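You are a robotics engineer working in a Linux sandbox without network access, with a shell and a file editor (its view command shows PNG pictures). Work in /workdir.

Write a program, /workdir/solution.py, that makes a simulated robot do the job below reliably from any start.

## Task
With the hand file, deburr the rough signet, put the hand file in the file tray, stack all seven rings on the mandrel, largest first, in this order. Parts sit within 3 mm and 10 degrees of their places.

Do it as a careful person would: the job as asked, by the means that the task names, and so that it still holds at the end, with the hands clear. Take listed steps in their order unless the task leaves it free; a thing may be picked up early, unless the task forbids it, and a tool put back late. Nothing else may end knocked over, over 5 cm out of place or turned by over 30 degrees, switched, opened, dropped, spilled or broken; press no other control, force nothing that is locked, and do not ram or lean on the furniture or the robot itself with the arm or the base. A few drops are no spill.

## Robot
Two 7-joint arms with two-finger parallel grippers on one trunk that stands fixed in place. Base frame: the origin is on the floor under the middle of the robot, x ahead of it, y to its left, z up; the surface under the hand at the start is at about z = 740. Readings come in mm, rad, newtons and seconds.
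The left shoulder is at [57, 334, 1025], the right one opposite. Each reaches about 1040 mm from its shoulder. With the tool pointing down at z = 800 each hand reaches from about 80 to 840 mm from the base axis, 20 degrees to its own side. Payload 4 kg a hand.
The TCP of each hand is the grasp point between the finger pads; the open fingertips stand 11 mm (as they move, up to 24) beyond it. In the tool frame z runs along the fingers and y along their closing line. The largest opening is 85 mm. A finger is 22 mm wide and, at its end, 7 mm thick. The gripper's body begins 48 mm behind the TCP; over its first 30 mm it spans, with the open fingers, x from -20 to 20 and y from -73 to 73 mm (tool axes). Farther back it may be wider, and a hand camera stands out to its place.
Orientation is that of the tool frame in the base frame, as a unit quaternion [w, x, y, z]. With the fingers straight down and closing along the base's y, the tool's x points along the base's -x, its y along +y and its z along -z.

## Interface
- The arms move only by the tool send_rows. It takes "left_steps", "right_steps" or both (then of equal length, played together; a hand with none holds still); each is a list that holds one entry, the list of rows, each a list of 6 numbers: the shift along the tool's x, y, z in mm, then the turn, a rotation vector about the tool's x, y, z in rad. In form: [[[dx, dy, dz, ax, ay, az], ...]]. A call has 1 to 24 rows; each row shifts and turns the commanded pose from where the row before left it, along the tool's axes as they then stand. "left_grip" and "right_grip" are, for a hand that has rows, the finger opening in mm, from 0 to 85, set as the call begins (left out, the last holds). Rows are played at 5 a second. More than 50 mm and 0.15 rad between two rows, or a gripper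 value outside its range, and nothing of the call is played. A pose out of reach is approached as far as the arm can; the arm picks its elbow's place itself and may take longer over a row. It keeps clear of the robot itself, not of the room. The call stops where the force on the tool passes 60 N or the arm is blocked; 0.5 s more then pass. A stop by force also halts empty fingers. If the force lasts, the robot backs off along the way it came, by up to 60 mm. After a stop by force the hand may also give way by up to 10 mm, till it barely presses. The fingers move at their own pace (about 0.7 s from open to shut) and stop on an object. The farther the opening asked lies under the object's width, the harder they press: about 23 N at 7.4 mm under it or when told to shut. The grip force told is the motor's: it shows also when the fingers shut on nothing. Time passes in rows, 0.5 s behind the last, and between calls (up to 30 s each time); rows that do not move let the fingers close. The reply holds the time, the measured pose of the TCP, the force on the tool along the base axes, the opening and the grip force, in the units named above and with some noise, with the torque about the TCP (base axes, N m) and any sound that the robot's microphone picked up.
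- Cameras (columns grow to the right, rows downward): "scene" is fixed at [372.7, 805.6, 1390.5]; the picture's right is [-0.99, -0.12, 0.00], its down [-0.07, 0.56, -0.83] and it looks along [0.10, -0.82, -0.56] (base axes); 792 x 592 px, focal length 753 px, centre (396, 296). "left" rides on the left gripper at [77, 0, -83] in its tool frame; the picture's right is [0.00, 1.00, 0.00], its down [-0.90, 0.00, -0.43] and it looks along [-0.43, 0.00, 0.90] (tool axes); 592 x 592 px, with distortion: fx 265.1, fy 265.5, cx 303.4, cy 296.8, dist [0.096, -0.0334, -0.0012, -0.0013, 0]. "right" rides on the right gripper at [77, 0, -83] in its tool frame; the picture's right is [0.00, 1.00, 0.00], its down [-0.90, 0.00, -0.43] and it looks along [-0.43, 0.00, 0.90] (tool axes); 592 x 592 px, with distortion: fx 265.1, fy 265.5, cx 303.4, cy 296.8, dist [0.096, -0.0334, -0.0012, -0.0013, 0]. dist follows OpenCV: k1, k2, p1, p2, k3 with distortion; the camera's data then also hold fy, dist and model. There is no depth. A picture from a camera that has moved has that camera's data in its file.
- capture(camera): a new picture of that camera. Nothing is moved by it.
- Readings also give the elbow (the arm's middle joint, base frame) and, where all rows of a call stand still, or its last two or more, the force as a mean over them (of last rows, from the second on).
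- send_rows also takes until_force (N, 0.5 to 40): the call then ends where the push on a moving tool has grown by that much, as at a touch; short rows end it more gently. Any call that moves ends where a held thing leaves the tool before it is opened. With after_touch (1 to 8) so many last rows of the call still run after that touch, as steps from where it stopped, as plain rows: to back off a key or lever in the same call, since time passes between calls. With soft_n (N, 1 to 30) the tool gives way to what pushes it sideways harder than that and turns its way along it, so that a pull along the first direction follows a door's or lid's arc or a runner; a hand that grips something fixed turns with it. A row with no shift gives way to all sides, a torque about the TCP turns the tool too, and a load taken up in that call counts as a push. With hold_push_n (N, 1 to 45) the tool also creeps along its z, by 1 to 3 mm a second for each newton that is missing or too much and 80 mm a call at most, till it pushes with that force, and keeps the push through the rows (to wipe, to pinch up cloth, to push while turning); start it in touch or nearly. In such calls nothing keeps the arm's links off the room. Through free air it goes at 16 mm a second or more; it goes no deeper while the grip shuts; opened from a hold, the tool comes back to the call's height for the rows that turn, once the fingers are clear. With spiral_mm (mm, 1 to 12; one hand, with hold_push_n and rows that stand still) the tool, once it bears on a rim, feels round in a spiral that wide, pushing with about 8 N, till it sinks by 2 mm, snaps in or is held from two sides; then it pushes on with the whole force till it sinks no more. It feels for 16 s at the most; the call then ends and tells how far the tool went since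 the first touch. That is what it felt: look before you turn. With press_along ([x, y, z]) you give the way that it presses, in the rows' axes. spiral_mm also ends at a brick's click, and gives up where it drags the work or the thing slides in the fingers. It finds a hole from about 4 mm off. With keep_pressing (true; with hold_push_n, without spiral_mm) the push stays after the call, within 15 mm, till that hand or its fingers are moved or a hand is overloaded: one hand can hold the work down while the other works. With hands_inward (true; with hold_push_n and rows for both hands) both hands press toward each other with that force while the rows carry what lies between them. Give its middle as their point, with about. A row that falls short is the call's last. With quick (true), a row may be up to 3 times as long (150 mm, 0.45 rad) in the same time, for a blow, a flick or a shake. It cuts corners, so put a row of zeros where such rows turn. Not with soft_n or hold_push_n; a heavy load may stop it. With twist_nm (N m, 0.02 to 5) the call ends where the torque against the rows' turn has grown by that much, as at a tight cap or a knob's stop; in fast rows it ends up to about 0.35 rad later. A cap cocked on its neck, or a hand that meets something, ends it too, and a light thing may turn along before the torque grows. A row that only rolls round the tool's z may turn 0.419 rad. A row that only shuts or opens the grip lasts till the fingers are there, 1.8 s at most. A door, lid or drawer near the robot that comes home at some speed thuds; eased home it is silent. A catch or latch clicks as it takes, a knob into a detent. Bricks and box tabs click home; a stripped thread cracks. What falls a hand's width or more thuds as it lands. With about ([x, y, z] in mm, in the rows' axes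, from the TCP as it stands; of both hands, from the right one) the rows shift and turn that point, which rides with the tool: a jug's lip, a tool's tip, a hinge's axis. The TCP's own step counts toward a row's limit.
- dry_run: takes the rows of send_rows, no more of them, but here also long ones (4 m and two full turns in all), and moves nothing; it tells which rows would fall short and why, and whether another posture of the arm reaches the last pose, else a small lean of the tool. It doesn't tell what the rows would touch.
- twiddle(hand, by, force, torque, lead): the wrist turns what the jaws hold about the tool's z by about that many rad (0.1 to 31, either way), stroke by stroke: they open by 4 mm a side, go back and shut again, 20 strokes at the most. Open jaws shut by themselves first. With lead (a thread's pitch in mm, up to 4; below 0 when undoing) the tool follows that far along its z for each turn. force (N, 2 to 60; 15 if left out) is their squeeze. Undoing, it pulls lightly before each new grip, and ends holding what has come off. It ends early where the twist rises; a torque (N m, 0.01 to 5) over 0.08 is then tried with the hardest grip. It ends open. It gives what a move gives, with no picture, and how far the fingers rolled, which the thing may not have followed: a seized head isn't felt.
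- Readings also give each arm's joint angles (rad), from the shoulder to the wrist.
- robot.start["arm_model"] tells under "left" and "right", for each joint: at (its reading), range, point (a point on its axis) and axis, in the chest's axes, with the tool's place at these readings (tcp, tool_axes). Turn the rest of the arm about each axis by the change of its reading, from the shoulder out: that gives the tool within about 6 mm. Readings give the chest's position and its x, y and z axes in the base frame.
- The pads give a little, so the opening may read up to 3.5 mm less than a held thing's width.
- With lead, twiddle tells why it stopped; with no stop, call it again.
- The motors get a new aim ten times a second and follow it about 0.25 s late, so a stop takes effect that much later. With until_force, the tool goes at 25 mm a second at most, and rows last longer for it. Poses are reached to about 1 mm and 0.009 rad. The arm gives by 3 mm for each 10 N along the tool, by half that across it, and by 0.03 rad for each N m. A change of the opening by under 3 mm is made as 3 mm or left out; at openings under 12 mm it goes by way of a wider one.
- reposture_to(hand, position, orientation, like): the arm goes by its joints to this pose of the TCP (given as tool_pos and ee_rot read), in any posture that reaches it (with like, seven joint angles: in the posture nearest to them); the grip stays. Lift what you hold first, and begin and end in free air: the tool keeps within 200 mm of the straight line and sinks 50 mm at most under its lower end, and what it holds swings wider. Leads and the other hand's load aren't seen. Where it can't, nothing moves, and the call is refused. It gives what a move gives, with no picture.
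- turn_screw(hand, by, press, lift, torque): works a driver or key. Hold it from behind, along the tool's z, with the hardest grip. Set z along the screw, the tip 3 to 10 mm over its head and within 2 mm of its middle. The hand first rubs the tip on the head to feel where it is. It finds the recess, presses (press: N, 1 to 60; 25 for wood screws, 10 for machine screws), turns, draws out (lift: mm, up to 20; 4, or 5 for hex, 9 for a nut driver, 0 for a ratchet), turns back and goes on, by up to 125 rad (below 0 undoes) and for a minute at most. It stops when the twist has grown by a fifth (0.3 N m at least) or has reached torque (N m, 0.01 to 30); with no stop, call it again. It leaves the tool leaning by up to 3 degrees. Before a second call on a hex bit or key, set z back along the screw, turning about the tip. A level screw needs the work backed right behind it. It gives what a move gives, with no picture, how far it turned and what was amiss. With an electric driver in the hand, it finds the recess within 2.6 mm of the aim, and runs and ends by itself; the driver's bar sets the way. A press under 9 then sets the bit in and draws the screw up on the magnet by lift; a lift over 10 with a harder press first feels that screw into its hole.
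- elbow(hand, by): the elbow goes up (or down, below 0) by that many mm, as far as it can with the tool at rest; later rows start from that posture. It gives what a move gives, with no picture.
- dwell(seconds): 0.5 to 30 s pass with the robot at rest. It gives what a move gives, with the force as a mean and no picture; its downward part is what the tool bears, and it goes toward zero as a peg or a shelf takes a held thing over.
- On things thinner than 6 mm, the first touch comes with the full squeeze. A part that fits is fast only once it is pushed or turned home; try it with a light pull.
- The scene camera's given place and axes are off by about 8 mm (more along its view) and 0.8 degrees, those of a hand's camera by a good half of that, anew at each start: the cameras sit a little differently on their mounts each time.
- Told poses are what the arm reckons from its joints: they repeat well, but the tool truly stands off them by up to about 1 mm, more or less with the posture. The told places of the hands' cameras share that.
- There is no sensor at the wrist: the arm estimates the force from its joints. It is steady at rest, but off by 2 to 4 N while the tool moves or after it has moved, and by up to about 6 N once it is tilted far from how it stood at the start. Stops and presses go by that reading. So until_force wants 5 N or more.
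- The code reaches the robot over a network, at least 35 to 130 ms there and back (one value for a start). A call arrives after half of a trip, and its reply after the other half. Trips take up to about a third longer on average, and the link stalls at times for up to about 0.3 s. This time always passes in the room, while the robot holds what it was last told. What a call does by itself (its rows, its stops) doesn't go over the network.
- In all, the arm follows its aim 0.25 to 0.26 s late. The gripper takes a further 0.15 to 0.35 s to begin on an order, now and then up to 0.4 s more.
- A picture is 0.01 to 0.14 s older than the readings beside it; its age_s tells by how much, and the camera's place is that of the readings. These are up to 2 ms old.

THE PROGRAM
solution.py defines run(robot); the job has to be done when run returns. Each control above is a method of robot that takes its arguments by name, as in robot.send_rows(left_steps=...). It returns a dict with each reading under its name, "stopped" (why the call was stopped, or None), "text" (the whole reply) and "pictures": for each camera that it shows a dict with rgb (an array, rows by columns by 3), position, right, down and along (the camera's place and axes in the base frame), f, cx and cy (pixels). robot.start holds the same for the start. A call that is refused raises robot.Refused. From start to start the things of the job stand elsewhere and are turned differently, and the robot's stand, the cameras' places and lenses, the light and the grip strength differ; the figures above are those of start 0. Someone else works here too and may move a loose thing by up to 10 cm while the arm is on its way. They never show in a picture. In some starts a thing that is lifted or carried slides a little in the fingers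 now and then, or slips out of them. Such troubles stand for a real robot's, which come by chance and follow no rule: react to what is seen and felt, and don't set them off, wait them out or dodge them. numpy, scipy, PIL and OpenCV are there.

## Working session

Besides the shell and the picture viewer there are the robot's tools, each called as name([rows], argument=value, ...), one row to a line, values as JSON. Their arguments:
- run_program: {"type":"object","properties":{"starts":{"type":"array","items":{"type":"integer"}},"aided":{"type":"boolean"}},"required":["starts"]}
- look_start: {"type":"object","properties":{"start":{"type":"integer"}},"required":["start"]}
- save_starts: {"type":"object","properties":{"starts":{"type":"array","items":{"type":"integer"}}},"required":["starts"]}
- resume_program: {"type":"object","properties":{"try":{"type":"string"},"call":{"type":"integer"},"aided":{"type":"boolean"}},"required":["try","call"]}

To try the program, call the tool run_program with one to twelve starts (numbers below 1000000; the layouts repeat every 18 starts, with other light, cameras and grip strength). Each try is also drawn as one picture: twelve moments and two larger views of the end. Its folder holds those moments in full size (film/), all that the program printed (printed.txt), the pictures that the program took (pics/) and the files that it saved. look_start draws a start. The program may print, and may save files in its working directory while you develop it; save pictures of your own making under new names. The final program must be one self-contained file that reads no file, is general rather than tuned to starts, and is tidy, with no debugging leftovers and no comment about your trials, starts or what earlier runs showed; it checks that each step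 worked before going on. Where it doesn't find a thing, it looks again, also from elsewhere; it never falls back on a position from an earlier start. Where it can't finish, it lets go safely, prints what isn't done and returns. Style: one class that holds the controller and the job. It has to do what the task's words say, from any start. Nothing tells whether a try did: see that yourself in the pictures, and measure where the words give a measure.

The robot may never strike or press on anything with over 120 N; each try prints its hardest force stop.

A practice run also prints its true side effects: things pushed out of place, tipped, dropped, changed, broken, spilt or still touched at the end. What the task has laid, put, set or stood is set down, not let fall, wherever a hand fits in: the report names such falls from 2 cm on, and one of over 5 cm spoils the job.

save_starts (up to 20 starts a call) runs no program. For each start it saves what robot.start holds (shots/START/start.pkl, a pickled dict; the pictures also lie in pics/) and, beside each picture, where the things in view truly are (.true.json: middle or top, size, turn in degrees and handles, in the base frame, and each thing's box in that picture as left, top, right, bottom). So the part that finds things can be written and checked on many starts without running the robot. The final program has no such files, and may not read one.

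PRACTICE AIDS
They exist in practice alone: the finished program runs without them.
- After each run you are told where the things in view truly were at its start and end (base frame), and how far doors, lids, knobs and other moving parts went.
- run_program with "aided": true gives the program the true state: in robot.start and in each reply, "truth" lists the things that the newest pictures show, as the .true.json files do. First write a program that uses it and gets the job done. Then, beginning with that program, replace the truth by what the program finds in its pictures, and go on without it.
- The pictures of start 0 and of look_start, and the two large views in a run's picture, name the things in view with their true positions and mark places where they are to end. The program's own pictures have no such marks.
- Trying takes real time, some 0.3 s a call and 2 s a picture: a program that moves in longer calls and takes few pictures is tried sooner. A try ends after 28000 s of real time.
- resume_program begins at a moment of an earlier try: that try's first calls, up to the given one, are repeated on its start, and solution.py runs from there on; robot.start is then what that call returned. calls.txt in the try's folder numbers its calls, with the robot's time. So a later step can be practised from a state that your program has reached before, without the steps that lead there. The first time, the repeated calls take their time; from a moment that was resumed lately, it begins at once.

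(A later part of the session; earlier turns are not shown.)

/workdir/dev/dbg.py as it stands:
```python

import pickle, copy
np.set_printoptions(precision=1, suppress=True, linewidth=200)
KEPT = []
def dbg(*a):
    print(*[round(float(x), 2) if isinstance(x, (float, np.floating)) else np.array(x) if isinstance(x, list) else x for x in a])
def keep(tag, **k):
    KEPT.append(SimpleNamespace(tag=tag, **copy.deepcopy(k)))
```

```bash
cd /workdir && cat dev/p1_geo.py dev/p2_vis.py
```

```text
"""Deburr the signet, put the hand file in its tray and stack the seven rings on the mandrel.

Lengths are in mm, angles in degrees. A hand's pose is [x, y, z, heading, lean]: the fingers close
along a level line, the camera stands out toward the heading, and the fingers point that way by the
lean. Everything on the table is located in the hand cameras' pictures.
"""
import itertools
from types import SimpleNamespace

import cv2
import numpy as np
from scipy.ndimage import map_coordinates, maximum_filter1d, median_filter
from scipy.optimize import least_squares, linear_sum_assignment, minimize
from scipy.spatial.transform import Rotation

SIDE = {"left": 1, "right": -1}
OTHER = {"left": "right", "right": "left"}
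UP = np.array([0.0, 0.0, 1.0])
STILL = [0.0] * 6

# The robot, in tool axes where they are points.
CAMERA = np.array([77.0, 0.0, -83.0])
FINGER_CORNER = np.array([-11.0, 0.0, 24.0])
SHOULDER = np.array([57.0, 334.0, 1025.0])
WRIST = np.array([0.0, 0.0, -312.0])
FINGERS_IN_PICTURE = np.array([
    [0, 455], [100, 425], [130, 385], [185, 335], [240, 335], [240, 400], [225, 490], [375, 490],
    [365, 400], [365, 335], [425, 335], [480, 385], [500, 425], [592, 455], [592, 592], [0, 592]])

# The things of the job.
TABLE = 740.0
AREA_MIDDLE, AREA_HALF = np.array([590.0, 0.0]), np.array([300.0, 450.0])
RIM_RADII = (12.5, 11.77, 11.15, 10.33, 9.7, 8.84, 8.17)
SIGNET, SIGNET_FACE, SIGNET_FACE_HALF = 2, 11.1, 8.0
SIGNET_SEAT_YAW = -90.0
RING_HEIGHT, RING_HALF_WALL = 10.5, 0.85
BASE_RADIUS, BASE_TOP, COLLAR_RADIUS = 35.0, 748.0, 17.0
FIRST_SEAT, SEAT_PITCH, MANDREL_TIP = 762.0, 14.0, 865.5
BLOCK_HALF, BLOCK_TOP = np.array([35.0, 45.0]), 754.0
TRAY_HALF, TRAY_TOP, TRAY_FLOOR = np.array([127.0, 37.0]), 754.0, 744.0
CARD_SLANT, CARD_TOP = 0.58, 1005.0
FILE_HALF, HANDLE_HALF, HANDLE_MIDDLE = np.array([101.5, 8.5]), np.array([43.7, 8.5]), -57.8
BLADE_HALF_WIDTH, FILE_STEPS = 6.0, ((-103.5, 1), (-3.7, 1), (101.5, -1))


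class Setback(Exception):
    """A step that did not work."""


# ---------------------------------------------------------------- geometry

def toward(angle):
    return np.array([np.cos(np.radians(angle)), np.sin(np.radians(angle))])


def turned(points, angle):
    c, s = toward(angle)
    return np.asarray(points, float) @ np.array([[c, s], [-s, c]])


def wrapped(angle, middle=0.0):
    return (angle - middle + 180.0) % 360.0 - 180.0 + middle


def at_height(points, z):
    points = np.asarray(points, float)
    return np.concatenate([points, np.broadcast_to(z, points.shape[:-1])[..., None]], axis=-1)


def tool_axes(heading, lean):
    ahead, (c, s) = np.append(toward(heading), 0.0), toward(lean)
    x, z = ahead * c + UP * s, ahead * s - UP * c
    return np.column_stack([x, np.cross(z, x), z])


def pose_with(tool_point, place, heading, lean):
    """The pose that brings a point of the tool to a place."""
    return np.r_[place - tool_axes(heading, lean) @ tool_point, heading, lean]


def grasp_pose(middle, floor, heading, lean, behind=3.5):
    """The pose that has a low thing on this floor between the lowest parts of the finger pads."""
    return pose_with(FINGER_CORNER, np.append(middle - behind * toward(heading), floor + 1.8), heading, lean)


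def in_tool(pose, place):
    return (place - pose[:3]) @ tool_axes(*pose[3:])


def carried_along(pose, thing, middle, floor, heading):
    """The pose that has the same hold on a thing, were the thing at another place and the hand at this heading."""
    return pose_with(in_tool(pose, np.append(thing.middle, thing.floor)), np.append(middle, floor), heading, pose[4])


def shifted(pose, xy=(0.0, 0.0), z=0.0):
    return pose + np.r_[xy, z, 0.0, 0.0]


def solid(middle, top, half=(0.0, 0.0), yaw=0.0, radius=0.0, floor=TABLE):
    """A thing that stands on the table, with a rounded rectangle as its footprint."""
    return SimpleNamespace(middle=np.array(middle, float), floor=floor, top=top, half=np.array(half, float),
                           yaw=yaw, radius=radius)


def footprint_distance(thing, points):
    beyond = np.abs(turned(points - thing.middle, -thing.yaw)) - thing.half
    return np.linalg.norm(np.maximum(beyond, 0.0), axis=-1) - thing.radius


def hand_places(pose, opening):
    """Points on the surface of the fingers, the gripper, its camera and the wrist."""
    inner, points = opening / 2, []
    for z, thickness in ((24, 7), (18, 7), (12, 7.5), (6, 8), (0, 10), (-6, 14), (-14, 20)):
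        points += [(x, s * (inner + y), z) for x in (-11, -5.5, 0, 5.5, 11) for y in (0, thickness)
                   for s in (-1, 1)]
    for z, half, thick in ((-26, inner + 27, 12), (-37, inner + 31, 11), (-37, inner + 15, 20),
                           (-58, inner / 2 + 48, 12), (-58, 42, 20), (-80, 66, 12), (-80, 42, 22), (-95, 62, 22)):
        points += [(x, y, z) for x in (-thick, 0, thick) for y in np.linspace(-half, half, 9)]
    points += [(x, y, z) for x in (-62, -48, -34) for y in np.linspace(-25, 25, 5) for z in (-75, -95, -115)]
    points += [(x, y, z) for x, z in ((65, -89), (89, -77), (101, -102)) for y in (-15, 0, 15)]
    points += [(90, y, -150) for y in (-45, 0, 45)]
    points += [(*(46 * toward(a)), z) for a in range(0, 360, 20) for z in range(-95, -360, -25)]
    return pose[:3] + np.array(points, float) @ tool_axes(*pose[3:]).T


def seat_height(size):
    return FIRST_SEAT + SEAT_PITCH * size


def ring_width(size):
    return 2 * (RIM_RADII[size] + RING_HALF_WALL) - 0.5 * (size == SIGNET)


def lying_file(middle, floor, yaw, pitch=0.0):
    """The hand file; its yaw points along the blade, which rises by the pitch."""
    file = solid(middle, floor + np.abs(toward(pitch)[::-1]) @ FILE_HALF + FILE_HALF[1], FILE_HALF, wrapped(yaw),
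                 floor=floor)
    file.pitch, file.centre = pitch, np.append(middle, floor + FILE_HALF[1])
    return file


def file_places(middle, yaw, pitch=0.0):
    """Points on the underside of the hand file."""
    axes, points = tool_axes(yaw, pitch), []
    for first, last, half_width, depth in ((-101.5, -14, 8.5, 8.5), (-14, -3, 6, 6), (-3, 101.5, 6, 1)):
        points += [(x, y, depth) for x in np.linspace(first, last, 12) for y in (-half_width, half_width)]
    return middle + np.array(points) @ axes.T


# ---------------------------------------------------------------- outlines, as points and their normals

def circle_outline(radius, count=48):
    normals = toward((np.arange(count) + 0.5) * 360.0 / count - 180.0).T
    return radius * normals, normals


def box_outline(half):
    points, normals = [], []
    for axis, sign in itertools.product((0, 1), (-1, 1)):
        normal, along = sign * np.eye(2)[axis], np.eye(2)[1 - axis]
        for t in np.linspace(-1, 1, 3 + int(half[1 - axis] / 4)) * (half[1 - axis] - 4):
            points.append(normal * half[axis] + along * t)
            normals.append(normal)
    return np.array(points), np.array(normals)


def file_outline():
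    """The long sides of the file's handle and blade."""
    sides = [(x, FILE_HALF[1]) for x in range(-88, -33, 6)] + [(x, BLADE_HALF_WIDTH) for x in range(18, 92, 6)]
    return (np.array([(x, sign * y) for x, y in sides for sign in (-1, 1)]),
            np.array([(0.0, sign) for _ in sides for sign in (-1, 1)]))


def rim_outline(size):
    """The middle line of a ring's upper rim; the signet has its flat face toward +x."""
    points, normals = circle_outline(RIM_RADII[size])
    if size != SIGNET:
        return points, normals
    corner = np.degrees(np.arctan2(SIGNET_FACE_HALF, SIGNET_FACE))
    flank = corner + np.degrees(np.arccos(RIM_RADII[size] / np.hypot(SIGNET_FACE, SIGNET_FACE_HALF)))
    rays = normals.copy()
    for i, angle in enumerate(np.degrees(np.arctan2(rays[:, 1], rays[:, 0]))):
        if abs(angle) < flank:
            on_face = abs(angle) < corner
            normals[i] = toward(0.0 if on_face else np.copysign(flank, angle))
            points[i] = rays[i] * (SIGNET_FACE if on_face else RIM_RADII[size]) / (rays[i] @ normals[i])
    return points, normals


# ---------------------------------------------------------------- pictures

def make_view(picture, offset=0.0):
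    u, _, vt = np.linalg.svd(np.array([picture["right"], picture["down"], picture["along"]], float).T)
    rgb = np.ascontiguousarray(picture["rgb"])
    free = cv2.fillPoly(np.ones(rgb.shape[:2], np.uint8), [FINGERS_IN_PICTURE], 0)
    lens = np.array([[picture["f"], 0, picture["cx"]], [0, picture["fy"], picture["cy"]], [0, 0, 1]], float)
    place = np.array(picture["position"], float) + offset
    return SimpleNamespace(rgb=rgb, free=free, lens=lens, dist=np.array(picture["dist"], float),
                           told_place=place, told_axes=u @ vt, place=place, axes=u @ vt, wood=np.zeros(3))


def remount(view, mount):
    """Corrects a view by its camera's mounting error: a shift, and a turn as the shift it makes 200 mm away."""
    view.place = view.told_place + view.told_axes @ mount[:3]
    view.axes = view.told_axes @ Rotation.from_rotvec(mount[3:] / 200.0).as_matrix()


def project(view, points):
    q = (points - view.place) @ view.axes
    depth = np.maximum(q[..., 2], 1e-3)
    x, y = q[..., 0] / depth, q[..., 1] / depth
    k1, k2, p1, p2 = view.dist[:4]
    r2 = x * x + y * y
    gain = np.where(r2 < 3, 1 + k1 * r2 + k2 * r2 * r2, 10.0)
    u = x * gain + 2 * p1 * x * y + p2 * (r2 + 2 * x * x)
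    v = y * gain + p1 * (r2 + 2 * y * y) + 2 * p2 * x * y
    return np.stack([view.lens[0, 0] * u + view.lens[0, 2], view.lens[1, 1] * v + view.lens[1, 2]], axis=-1)


def on_plane(view, pixels, z):
    flat = cv2.undistortPointsIter(pixels.reshape(-1, 1, 2), view.lens, view.dist, None, None, (3, 20, 1e-6))
    rays = at_height(flat.reshape(-1, 2), 1.0) @ view.axes.T
    return view.place + rays * ((z - view.place[2]) / rays[:, 2:])


def grid(middle, half, step):
    """Table coordinates of a map whose rows run along x and whose columns run along y."""
    half = np.broadcast_to(half, 2)
    xs, ys = (middle[i] - half[i] + step * np.arange(int(2 * half[i] / step) + 1) for i in (0, 1))
    return np.stack(np.meshgrid(xs, ys, indexing="ij"), axis=-1)


def tones(view, points):
    """Log colours at a 2-D array of points, against the table's wood; NaN where the view is of no use."""
    pixels = project(view, points).astype(np.float32)
    u, v = pixels[..., 0], pixels[..., 1]
    colour = np.log(cv2.remap(view.rgb, u, v, cv2.INTER_CUBIC) + np.float32(6)) - view.wood
    offset = points - view.place
    steep = np.hypot(offset[..., 0], offset[..., 1]) < -1.2 * offset[..., 2]
    colour[~steep | (cv2.remap(view.free, u, v, cv2.INTER_NEAREST) == 0)] = np.nan
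    return colour.astype(np.float32)


def mosaic(views, points):
    """The median over the views of the tones at these points."""
    stack = np.sort([tones(view, points) for view in views], axis=0)
    count = np.isfinite(stack).sum(axis=0, keepdims=True)
    low, high = (np.take_along_axis(stack, np.maximum(i, 0), axis=0)[0] for i in ((count - 1) // 2, count // 2))
    return (low + high) / 2


def lightness(colour):
    return colour.mean(axis=-1)


def redness(colour):
    return colour[..., 0] - colour[..., 1]


def greyness(colour):
    return colour[..., 2] - colour[..., 0]


def blurred(image, sigma):
    return cv2.GaussianBlur(image, (0, 0), sigma)


def blobs(mask, points, least_width):
    """The rectangles round a map's patches, each as a solid with its long side first."""
    kernel = cv2.getStructuringElement(cv2.MORPH_ELLIPSE, (least_width, least_width))
    count, labels = cv2.connectedComponents(cv2.morphologyEx(mask.astype(np.uint8), cv2.MORPH_OPEN, kernel))
    found = []
    for patch in range(1, count):
        middle, size, yaw = cv2.minAreaRect(points[labels == patch].astype(np.float32))
        found.append(solid(middle, TABLE, np.sort(size)[::-1] / 2, yaw + 90 * (size[1] > size[0])))
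    return found


# ---------------------------------------------------------------- calibration on the table's grain

def grain_map(view, points):
    colour = tones(view, at_height(points, TABLE))
    seen = np.isfinite(colour[..., 0])
    colour[~seen] = np.median(colour[seen], axis=0)
    grain = blurred(lightness(colour), 1.0) - blurred(lightness(colour), 6.0)
    wood = seen & (greyness(colour) < -0.17) & (np.abs(redness(colour) - 0.18) < 0.2) & (np.abs(grain) < 0.15)
    return grain, cv2.erode(wood.astype(np.uint8), np.ones((31, 31), np.uint8), borderValue=0)


def grain_matches(first, second, search, half=12):
    """Map positions of the same bits of grain in two grain maps."""
    reach = half + search
    common = np.pad((first[1] & second[1])[reach:-reach - 1, reach:-reach - 1], (reach, reach + 1))
    corners = cv2.goodFeaturesToTrack(first[0], 30, 0.05, 14, mask=common, blockSize=15)
    matches = []
    for col, row in [] if corners is None else corners[:, 0].astype(int):
        fit = cv2.matchTemplate(second[0][row - reach:row + reach + 1, col - reach:col + reach + 1],
                                first[0][row - half:row + half + 1, col - half:col + half + 1],
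                                cv2.TM_CCOEFF_NORMED)
        i, j = np.unravel_index(fit.argmax(), fit.shape)
        if fit[i, j] < 0.75 or min(i, j) == 0 or max(i, j) == 2 * search:
            continue
        q = fit[i - 1:i + 2, j - 1:j + 2]
        slope = np.array([q[2, 1] - q[0, 1], q[1, 2] - q[1, 0]]) / 2
        mixed = (q[2, 2] + q[0, 0] - q[0, 2] - q[2, 0]) / 4
        curve = np.array([[q[2, 1] + q[0, 1] - 2 * q[1, 1], mixed], [mixed, q[1, 2] + q[1, 0] - 2 * q[1, 1]]])
        if np.linalg.eigvalsh(curve)[1] < -0.01:
            peak = np.array([row + i, col + j]) - search - np.linalg.solve(curve, slope)
            matches.append([(row, col), peak])
    return np.array(matches, float)


def calibrate(views):
    """The mounting error that makes one camera's views agree on the table, and how many matches bear it out."""
    points, mount, pairs = grid(AREA_MIDDLE, AREA_HALF, 1.0), np.zeros(6), []

    def misfit(trial):
        for view in views:
            remount(view, trial)
        return np.concatenate([(on_plane(a, in_a, TABLE) - on_plane(b, in_b, TABLE))[:, :2].ravel()
                               for a, b, in_a, in_b in pairs])

    for search in (24, 8, 3):
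        maps, pairs = [grain_map(view, points) for view in views], []
        for i, j in itertools.combinations(range(len(views)), 2):
            matches = grain_matches(maps[i], maps[j], search)
            if len(matches):
                spots = at_height(matches + points[0, 0], TABLE)
                pairs.append((views[i], views[j], project(views[i], spots[:, 0]), project(views[j], spots[:, 1])))
        if not pairs:
            return mount, 0
        for scale in (3.0, 1.0, 0.4):
            mount = least_squares(misfit, mount, loss="cauchy", f_scale=scale).x
        agreeing = int((np.abs(misfit(mount)) < 1.0).sum()) // 2
    return mount, agreeing


# ---------------------------------------------------------------- finding the things
< truncated lines 339-369 >
...        weight = np.maximum(line - 0.6 * line.max(), 0.0) * (np.abs(steps[2:-2] - steps[2 + line.argmax()]) < 1.3)
                    if line.max() > 0.06 and 0 < line.argmax() < len(line) - 1:
                        rows.append([*normal, (point[0] * normal[1] - point[1] * normal[0]) / 50.0, 1.0])
                        gaps.append(weight @ steps[2:-2] / weight.sum())
        if len(rows) < 12:
            return 0.0
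        rows, gaps = np.array(rows), np.array(gaps)
        fit = least_squares(lambda x: np.r_[rows @ x - gaps, x * [0.1, 0.1, 0.2, 2.0]], np.zeros(4), loss="cauchy",
                            f_scale=span / 6)
        thing.middle = thing.middle + fit.x[:2]
        thing.yaw += np.degrees(fit.x[2] / 50.0)
        met = (np.abs(fit.fun[:-4]) < 0.8).sum() / looked
    return met


def darkness(colour):
    return -np.exp(lightness(colour))


def dimness(colour):
    """How much darker than at their outer end these lines of tones are, up to a limit."""
    return np.minimum(lightness(colour[:, -1:]) - lightness(colour), 0.3)


def peaks(score, points, least, apart, most):
    """The cells of a map's highest separate peaks, the highest first."""
    found = []
    while score.max() > least and len(found) < most:
        found.append(np.unravel_index(score.argmax(), score.shape))
        score = np.where(np.linalg.norm(points - points[found[-1]], axis=-1) < apart, -np.inf, score)
    return found


def find_mandrel(views, colour, points):
    """The mandrel, by its round black base."""
    dark = (lightness(colour) < -0.6) & (greyness(colour) > 0.28)
    wood = (greyness(colour) < 0.25) & ~dark
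    outline = circle_outline(BASE_RADIUS)
    score = outline_map(dark.astype(np.float32) - wood, 1.0, outline, lambda at: (at(-5) - at(6)) / 2)
    bases = [solid(points[cell], BASE_TOP, radius=BASE_RADIUS) for cell in peaks(score, points, 0.5, 30, 3)]
    shares = [fit_edges(views, base, outline, darkness) for base in bases]
    return bases[np.argmax(shares)] if max(shares, default=0.0) > 0.4 else None


def find_block(views, mandrel):
    """The bench block near the mandrel, by the edges of its top."""
    points = grid(mandrel.middle, 190.0, 1.0)
    light = blurred(np.nan_to_num(lightness(mosaic(views, at_height(points, BLOCK_TOP)))), 0.7)
    score = outline_map(light, 1.0, box_outline(BLOCK_HALF),
                        lambda at: np.clip(at(-1.5) - at(1.5), -0.1, 0.1) - np.minimum(np.abs(at(-3) - at(-6)), 0.1))
    return solid(points.reshape(-1, 2)[score.argmax()], BLOCK_TOP, BLOCK_HALF) if score.max() > 0.02 else None


def find_tray(views, colour, points):
    """The file tray, by its dark red wood."""
    shade = np.where(redness(colour) > -0.06, np.clip(-lightness(colour), 0.0, 1.0), 0.0)
    image, outline, yaws = blurred(shade, 2.5)[::3, ::3], box_outline(TRAY_HALF), range(0, 180, 3)
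    scores = np.array([outline_map(image, 3.0, [turned(part[::2], yaw) for part in outline], lambda at: at(-10) - at(6))
                       for yaw in yaws])
    turn, row, col = np.unravel_index(scores.argmax(), scores.shape)
    tray = solid(points[3 * row, 3 * col], TRAY_TOP, TRAY_HALF, yaws[turn])
    return tray if scores.max() > 0.3 and fit_edges(views, tray, outline, dimness, reach=8.0) > 0.5 else None


def file_tone(colour):
    return np.maximum(redness(colour), greyness(colour)) * np.clip((lightness(colour) + 2.0) / 0.8, 0.0, 1.0)


def fit_file(views, file):
    """The file that lies near this one, by the outline of its orange handle and grey blade, and how well it fits."""
    outline, slope = file_outline(), np.tan(np.radians(file.pitch))
    heights, bulges = file.centre[2] + slope * outline[0][:, 0], np.where(outline[0][:, 0] < 0, 2.7, 1.0)
    axis = solid(file.middle, heights + bulges, yaw=file.yaw, floor=heights - bulges)
    share = fit_edges(views, axis, outline, file_tone, 7.0)

    def colours(points):
        return mosaic(views, at_height(axis.middle + turned(points, axis.yaw), file.centre[2] + slope * points[..., 0]))

    slides, score, errors = np.arange(-15.0, 15.1, 0.25), 0.0, []
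    for place, rise in FILE_STEPS:
        before, after = file_tone(colours((place + slides + np.array([[-1.2], [1.2]]))[..., None] * [1.0, 0.0]))
        score = score + np.nan_to_num(np.tanh(rise * (after - before) / 0.3))
    slide = slides[score.argmax()]
    for end, _ in FILE_STEPS[::2]:
        line = np.exp(colours(grid([end + slide, 0.0], [6.0, 3.0], 0.5))).mean(axis=1)
        after, change = line[-6:].mean(axis=0), line[:6].mean(axis=0) - line[-6:].mean(axis=0)
        errors.append(12.5 * (((line - after) @ change).mean() / (change @ change + 1e-6) - 0.5))
    if np.abs(errors).max() < 3:
        slide += np.mean(errors)
    return lying_file(axis.middle + slide * toward(axis.yaw), file.floor, axis.yaw, file.pitch), share


def find_file(views, colour, points, floor_at):
    """The hand file, by its handle. It lies level, or else, which takes several views to tell, propped up."""
    orange = (redness(colour) > 0.22) & (greyness(colour) < -0.3) & (lightness(colour) > -1.5)
    guesses = [lying_file(blob.middle - HANDLE_MIDDLE * toward(yaw), float(floor_at(blob.middle)), yaw)
               for blob in blobs(orange, points, 7) if (np.abs(blob.half - HANDLE_HALF) < [14, 7]).all()
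               for yaw in (blob.yaw, blob.yaw + 180)]
    fits = [fit_file(views, guess) for guess in guesses]
    if len(views) > 1 and all(share < 0.5 for _, share in fits):
        for guess, lift, pitch in itertools.product(guesses, (2.0, 6.0, 10.0, 14.0, 18.0), np.arange(-9.0, 10.0, 3.0)):
            floor = TABLE + lift - HANDLE_MIDDLE * toward(pitch)[1]
            if floor - FILE_HALF[0] * abs(toward(pitch)[1]) > TABLE - (9.0 if pitch < 0 else 2.0):
                file, share = fit_file(views, lying_file(guess.middle, floor, guess.yaw, pitch))
                fits.append((file, share - 0.05))
    file, share = max(fits, key=lambda fit: fit[1], default=(None, 0.0))
    return file if share > 0.3 else None


def find_card(colour, points, mandrel):
    """The foot of the instruction card behind the mandrel, as the line x = offset + slope * y."""
    pale = (greyness(colour) > 0.25) & (lightness(colour) > -0.3) & (redness(colour) > -0.35)
    pale = cv2.morphologyEx(pale.astype(np.uint8), cv2.MORPH_OPEN, np.ones((17, 31), np.uint8)) > 0
    pale &= (points[..., 0] > mandrel.middle[0] + 50) & (np.abs(points[..., 1] - mandrel.middle[1]) < 250)
    columns = np.flatnonzero(pale.any(axis=0))
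    if len(columns) < 100:
        return np.array([mandrel.middle[0] + 100.0, 0.0])
    x, y = points[pale.argmax(axis=0)[columns], columns].T
    return least_squares(lambda q: q[0] + q[1] * y - x, [np.percentile(x, 30), 0.0], loss="cauchy", f_scale=4.0).x


def find_others(colour, points, known, card):
    """Tins, cases and the like: no part of the job, but in its way."""
    foreign = (greyness(colour) > 0.3) | (greyness(colour) < -0.2)
    for thing in known:
        foreign &= footprint_distance(thing, points) > 5
    score = outline_map(foreign.astype(np.float32), 1.0, circle_outline(20.0, 24), lambda at: at(0) - at(22))
    score[points[..., 0] > card[0] + card[1] * points[..., 1] - 25] = 0.0
    return [solid(points[cell], TABLE + 30, radius=34.0) for cell in peaks(score, points, 0.6, 40, 6)]


def ring_at(size, middle, floor, yaw=0.0, score=1.0, tilt=0.0):
    """A ring that lies flat or, with a tilt, is tipped up toward its yaw."""
    radius = RIM_RADII[size] + RING_HALF_WALL
    ring = solid(middle, floor + toward(tilt) @ [RING_HEIGHT, 2 * radius], yaw=yaw, radius=radius, floor=float(floor))
    ring.size, ring.score, ring.tilt = size, score, tilt
    return ring


def rim_image(views, points, step):
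    """The mean over the views of the fine detail in blue, in which the silver rims are bright lines."""
    total, count = 0.0, 0.0
    for view in views:
        blue = tones(view, points)[..., 2]
        seen = np.isfinite(blue)
        blue[~seen] = 0.0
        level = blurred(blue, 5.0 / step) / np.maximum(blurred(seen.astype(np.float32), 5.0 / step), 1e-3)
        total, count = total + seen * np.clip(blue - level, -0.6, 0.6), count + seen
    return (total / np.maximum(count, 1.0)).astype(np.float32)


def ridge(at):
    return np.tanh((at(0.0) - np.maximum(at(-1.6), at(1.6))) / 0.15)


def fit_rims(views, middle, floor, sizes, reach):
    """For each of these sizes, the ring that best explains the views near a place, with its score."""
    step = 0.25
    points = grid(middle, reach + 17.0, step)
    image = rim_image(views, at_height(points, floor + RING_HEIGHT), step)

    def score(outline, places, yaw):
        line, normals = (turned(part, yaw) for part in outline)
        cells = (places[..., None, :] + line - points[0, 0]) / step
        return ridge(lambda out: map_coordinates(image, np.moveaxis(cells + out * normals / step, -1, 0), order=1,
                                                 mode="nearest")).mean(axis=-1)

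    rings, places = [], grid(middle, reach, 0.7).reshape(-1, 2)
    for size in sizes:
        outline, turns = rim_outline(size), size == SIGNET
        yaws = np.arange(0.0, 360.0, 12.0) if turns else [0.0]
        coarse = np.array([score(outline, places, yaw) for yaw in yaws])
        i, j = np.unravel_index(coarse.argmax(), coarse.shape)
        first = np.r_[places[j], yaws[i] / 10]
        fit = minimize(lambda x: -score(outline, x[:2], 10 * x[2] * turns), first, method="Nelder-Mead",
                       options=dict(initial_simplex=np.vstack([first, first + 0.4 * np.eye(3)]), xatol=0.01))
        rings.append(ring_at(size, fit.x[:2], floor, wrapped(10 * fit.x[2]) * turns, -fit.fun))
    return rings


def ring_candidates(views, points, floors, step):
    """Places of a map where a thin bright circle shows, the clearest first."""
    image = rim_image(views, at_height(points, floors + RING_HEIGHT), step)
    score = np.max([outline_map(image, step, circle_outline(radius, 24), ridge) for radius in RIM_RADII], axis=0)
    return [(points[cell], floors[cell]) for cell in peaks(score, points, 0.15, 14, 12)]


def oddness(colour, ground):
    """From 0 to 1, how unlike the ground these tones are; a shadow on it does not count."""
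    change = colour - ground
    hue = np.hypot(greyness(change) + redness(change), redness(change))
    return np.clip(np.maximum(hue / 0.2, lightness(change) / 0.4), 0.0, 1.0)


def novelty(view, earlier, points, ground):
    """From 0 to 1, how clearly a view shows a thing at these points that an earlier one from there did not."""
    colour = tones(view, points)
    return np.minimum(oddness(colour, ground), oddness(colour, tones(earlier, points)))


def mean_of_seen(values):
    return np.nansum(values, axis=0) / np.maximum(np.isfinite(values).sum(axis=0), 2)


def ring_silhouette(ray, radius, axis):
    """The outline of a ring that is seen along a ray, as points about its centre and their normals."""
    normals = circle_outline(1.0, 20)[1] @ np.linalg.svd(ray[None])[2][1:]
    along = (normals @ axis)[:, None]
    radial = normals - along * axis
    radial /= np.linalg.norm(radial, axis=1, keepdims=True) + 1e-6
    return radius * radial + np.tanh(8 * along) * axis * RING_HEIGHT / 2, normals


def fit_tipped_ring(pairs, size, middle, floor, ground):
    """The ring, on edge or leaning, that best explains what is new in the views near a place."""
    best = ring_at(size, middle, floor, score=0.0)
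    pairs = [pair for pair in pairs if np.isfinite(tones(pair[0], np.append(middle, floor)[None, None])).all()]
    for reach, tilts, turns in ((7.0, (30.0, 90.0), range(0, 360, 30)), (2.0, None, range(-20, 21, 5))):
        places = grid(best.middle, reach, reach / 4).reshape(-1, 2)
        for tilt, yaw in itertools.product(tilts or [best.tilt], best.yaw + np.array(turns)):
            centres, contrasts = at_height(places, floor + toward(tilt) @ [RING_HEIGHT / 2, best.radius]), []
            for view, earlier in pairs:
                line, normals = ring_silhouette(centres.mean(axis=0) - view.place, best.radius, tool_axes(yaw, tilt)[:, 2])
                inside, outside = (novelty(view, earlier, centres[:, None] + line + out * normals, ground)
                                   for out in (-1.3, 1.7))
                contrasts.append((inside - outside).mean(axis=1))
            scores = mean_of_seen(contrasts)
            if scores.max() > best.score:
                best = ring_at(size, places[scores.argmax()], floor, yaw, scores.max(), tilt)
    return best


def find_tipped_ring(pairs, size, known, floor_at):
    """A ring that does not lie flat, as something small that is new on the table and none of the known things."""
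    points = grid(AREA_MIDDLE, AREA_HALF, 2.0)
    places = at_height(points, floor_at(points) + 9.0)
    ground = median_filter(np.nan_to_num(mosaic([view for view, _ in pairs], places)), (25, 25, 1))
    fresh = mean_of_seen([novelty(*pair, places, ground) for pair in pairs])
    for thing in known:
        fresh[footprint_distance(thing, points) < 3] = 0.0
    rings = [fit_tipped_ring(pairs, size, points[cell], float(floor_at(points[cell])), ground[cell])
             for cell in peaks(blurred(fresh, 2.5), points, 0.2, 20, 4)]
    dbg('tipped', *[f'{r.score:.2f}@{r.middle[0]:.0f},{r.middle[1]:.0f},t{r.tilt:.0f},y{r.yaw:.0f}' for r in rings])
    return max((ring for ring in rings if ring.score > 0.32), key=lambda ring: ring.score, default=None)


def fit_held_ring(view, size, middle, top, yaw):
    """The middle of a ring between the fingers, by the outer edge of its bright rim, and how clearly it shows."""
    step, reach = 0.2, 5.0
    points = grid(middle, reach + 17.0, step)
    image = blurred(np.nan_to_num(tones(view, at_height(points, top))[..., 2]), 1.0)
    line, normals = (turned(part, yaw) for part in rim_outline(size))
    places = grid(middle, reach, step).reshape(-1, 2)
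    cells = (places[:, None] + line - points[0, 0]) / step
    inner, rim, outer = (map_coordinates(image, np.moveaxis(cells + out * normals / step, -1, 0), order=1)
                         for out in (-1.4, 0.0, 1.4))
    score = (np.tanh((rim - outer) / 0.5) + 0.5 * np.tanh((rim - inner) / 0.5)).mean(axis=1) / 1.5
    return places[score.argmax()], score.max()


def burr_mark(view, signet):
    """The share of its brightness over the ground that the signet's rim loses at its back, where the burr sits."""
    angles = np.arange(-26.0, 27.0, 2.0)
    radii = RIM_RADII[SIGNET] + np.r_[np.linspace(-0.75, 0.25, 5), 3.0]
    points = signet.middle + toward(signet.yaw + 180 + angles).T[:, None] * radii[:, None]
    blue = tones(view, at_height(points, signet.top))[..., 2]
    rim = blue[:, :-1].mean(axis=1) - np.median(blue[:, -1])
    back = np.convolve(rim[np.abs(angles) < 11], np.ones(3) / 3, "valid").min()
    return 1.0 - back / max((np.median(rim[angles < -11]) + np.median(rim[angles > 11])) / 2, 0.1)
```

```bash
cd /workdir && sed -n 148,184p dev/p2_vis.py; cat dev/t45.py; cat dev/off.py
```

```text
# ---------------------------------------------------------------- finding the things

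def outline_map(image, step, outline, contrast):
    """For each place of a map, the mean contrast of an outline laid there. `contrast` gets a function
    that gives the map's values at some distance outside the outline."""
    points, normals = outline
    margin = int(np.abs(points).max() / step) + 12
    padded = cv2.copyMakeBorder(image, *[margin] * 4, cv2.BORDER_REPLICATE)
    centre = margin + (np.array(image.shape) - 1) / 2

    def values(point):
        return cv2.getRectSubPix(padded, image.shape[::-1], tuple((centre + point / step)[::-1]))

    return sum(contrast(lambda out: values(p + out * n)) for p, n in zip(points, normals)) / len(points)


def fit_edges(views, thing, outline, inside, reach=5.0):
    """Moves a solid onto its silhouettes in the views; `inside` maps tones to a value that is higher on the
    thing than round it. Returns the share of its outline that was met."""
    met = 0.0
    for span in (reach, 2.0):
        points, normals = (turned(part, thing.yaw) for part in outline)
        steps, rows, gaps, looked = np.arange(-span, span + 0.1, 0.25), [], [], 0
        for view in views:
            faces_camera = ((view.place[:2] - thing.middle - points) * normals).sum(axis=1) > 0
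            lines = thing.middle + points[:, None] + steps[:, None] * normals[:, None]
            profile = inside(tones(view, at_height(lines, np.where(faces_camera, thing.floor, thing.top)[:, None])))
            fall = profile[:, :-4] - profile[:, 4:]
            for point, normal, line in zip(points, normals, fall):
                if np.isfinite(line).all():
                    looked += 1
                    weight = np.maximum(line - 0.6 * line.max(), 0.0) * (np.abs(steps[2:-2] - steps[2 + line.argmax()]) < 1.3)
                    if line.max() > 0.06 and 0 < line.argmax() < len(line) - 1:
                        rows.append([*normal, (point[0] * normal[1] - point[1] * normal[0]) / 50.0, 1.0])
                        gaps.append(weight @ steps[2:-2] / weight.sum())
exec(open('/workdir/dev/off.py').read())
old_fit=fit_file
def new_fit(views, file):
    outline, slope = file_outline(), np.tan(np.radians(file.pitch))
    tone = lightness if file.floor == TRAY_FLOOR else file_tone
    heights, bulges = file.centre[2] + slope * outline[0][:, 0], np.where(outline[0][:, 0] < 0, 2.7, 1.0)
    axis = solid(file.middle, heights + bulges, yaw=file.yaw, floor=heights - bulges)
    share = fit_edges(views, axis, outline, tone, 7.0)
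    def colours(points):
        return mosaic(views, at_height(axis.middle + turned(points, axis.yaw), file.centre[2] + slope * points[..., 0]))
    slides, score, errors = np.arange(-SL, SL+.1, 0.25), 0.0, []
    for place, rise in (FILE_STEPS[::2] if tone is lightness else FILE_STEPS):
        before, after = tone(colours((place + slides + np.array([[-1.2], [1.2]]))[..., None] * [1.0, 0.0]))
        score = score + np.nan_to_num(np.tanh(rise * (after - before) / SC))
    slide = slides[score.argmax()]
    for end, _ in FILE_STEPS[::2]:
        line = np.exp(colours(grid([end + slide, 0.0], [6.0, 3.0], 0.5))).mean(axis=1)
        after, change = line[-6:].mean(axis=0), line[:6].mean(axis=0) - line[-6:].mean(axis=0)
        errors.append(12.5 * (((line - after) @ change).mean() / (change @ change + 1e-6) - 0.5))
    if np.abs(errors).max() < 3: slide += np.mean(errors)
    return lying_file(axis.middle + slide * toward(axis.yaw), file.floor, axis.yaw, file.pitch), share, errors, slide
SL,SC=15,0.6
for run in sorted(glob.glob('/workdir/runs/0[23]*_start*')):
    try: K=[k for k in pickle.load(open(run+'/kept.pkl','rb')) if k.tag=='stow']
    except Exception as e: continue
    for k in K:
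        if not hasattr(k,'tray') or k.tray is None: continue
        points=grid(k.tray.middle,200.,1.); colour=mosaic(k.views,at_height(points,BASE_TOP))
        orange = (redness(colour) > 0.22) & (greyness(colour) < -0.3) & (lightness(colour) > -1.5)
        B=[b for b in blobs(orange, points, 7) if (np.abs(b.half - HANDLE_HALF) < [14, 7]).all()]
        G=[lying_file(b.middle - HANDLE_MIDDLE * toward(y), TRAY_FLOOR, y) for b in B for y in (b.yaw,b.yaw+180)]
        if not G: print(run[14:],'no blob'); continue
        O=sorted([old_fit(k.views,g) for g in G],key=lambda f:-f[1]); N=sorted([new_fit(k.views,g) for g in G],key=lambda f:-f[1]); o,n=O[0],N[0]
        d=turned(n[0].middle-o[0].middle,-n[0].yaw)
        if np.abs(d).max()>0.45 or o[1]<0.7 or n[1]<0.8 or N[1][1]>0.5 or abs(n[3])>3: print(run[14:],f'old {o[1]:.2f} new {n[1]:.2f}/{N[1][1]:.2f} diff',d,'err',np.array(n[2]),f'slide {n[3]:.1f}',B[0].half,'rel',turned(n[0].middle-k.tray.middle,-n[0].yaw))
        else: print('.',end='')
import json,glob,sys,time,pickle
from PIL import Image
exec(''.join(open('/workdir/dev/'+f).read() for f in ('p1_geo.py','p2_vis.py','dbg.py','p3_ctl.py')))
np.set_printoptions(precision=2,suppress=True,linewidth=200)
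def load_views(run,hand,first=0,n=9):
    out=[]
    for f in sorted(glob.glob(f'/workdir/runs/{run}/pics/*_{hand}.png'))[1:][first:first+n]:
        p=json.load(open(f[:-4]+'.json')); p['rgb']=np.array(Image.open(f).convert('RGB')); out.append(make_view(p))
    return out
def prep(V):
    m,a=calibrate(V); w=np.nanmedian(mosaic(V, at_height(grid([560, 40], 130, 4), TABLE)), axis=(0, 1))
    for v in V: v.wood=w
    return m,a
def survey_at(run,call):
    """Views of the survey in the step that begins at this call, and the controller's state after it."""
    S=pickle.load(open(f'/workdir/runs/{run}/states.pkl','rb')); later=[c for c in S if c!="first" and c>call]; end=min(later) if later else 10**6
    j=Jeweller(SimpleNamespace(start={})); vars(j).update(S[end if later else call][1]); V=[]
    caps=[int(l.split()[0]) for l in open(f'/workdir/runs/{run}/calls.txt') if 'capture' in l]
    for n,f in zip(caps,sorted(glob.glob(f'/workdir/runs/{run}/pics/*.png'),key=lambda f:int(f.split('/')[-1].split('_')[0]))[3:]):
        hand=f[:-4].split('_')[-1]
        if call<n<=end:
            p=json.load(open(f[:-4]+'.json')); p['rgb']=np.array(Image.open(f).convert('RGB')); v=make_view(p,j.offset[hand]); remount(v,j.mount[hand]); v.wood=j.wood[hand]; V.append(v)
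    return j,V
```

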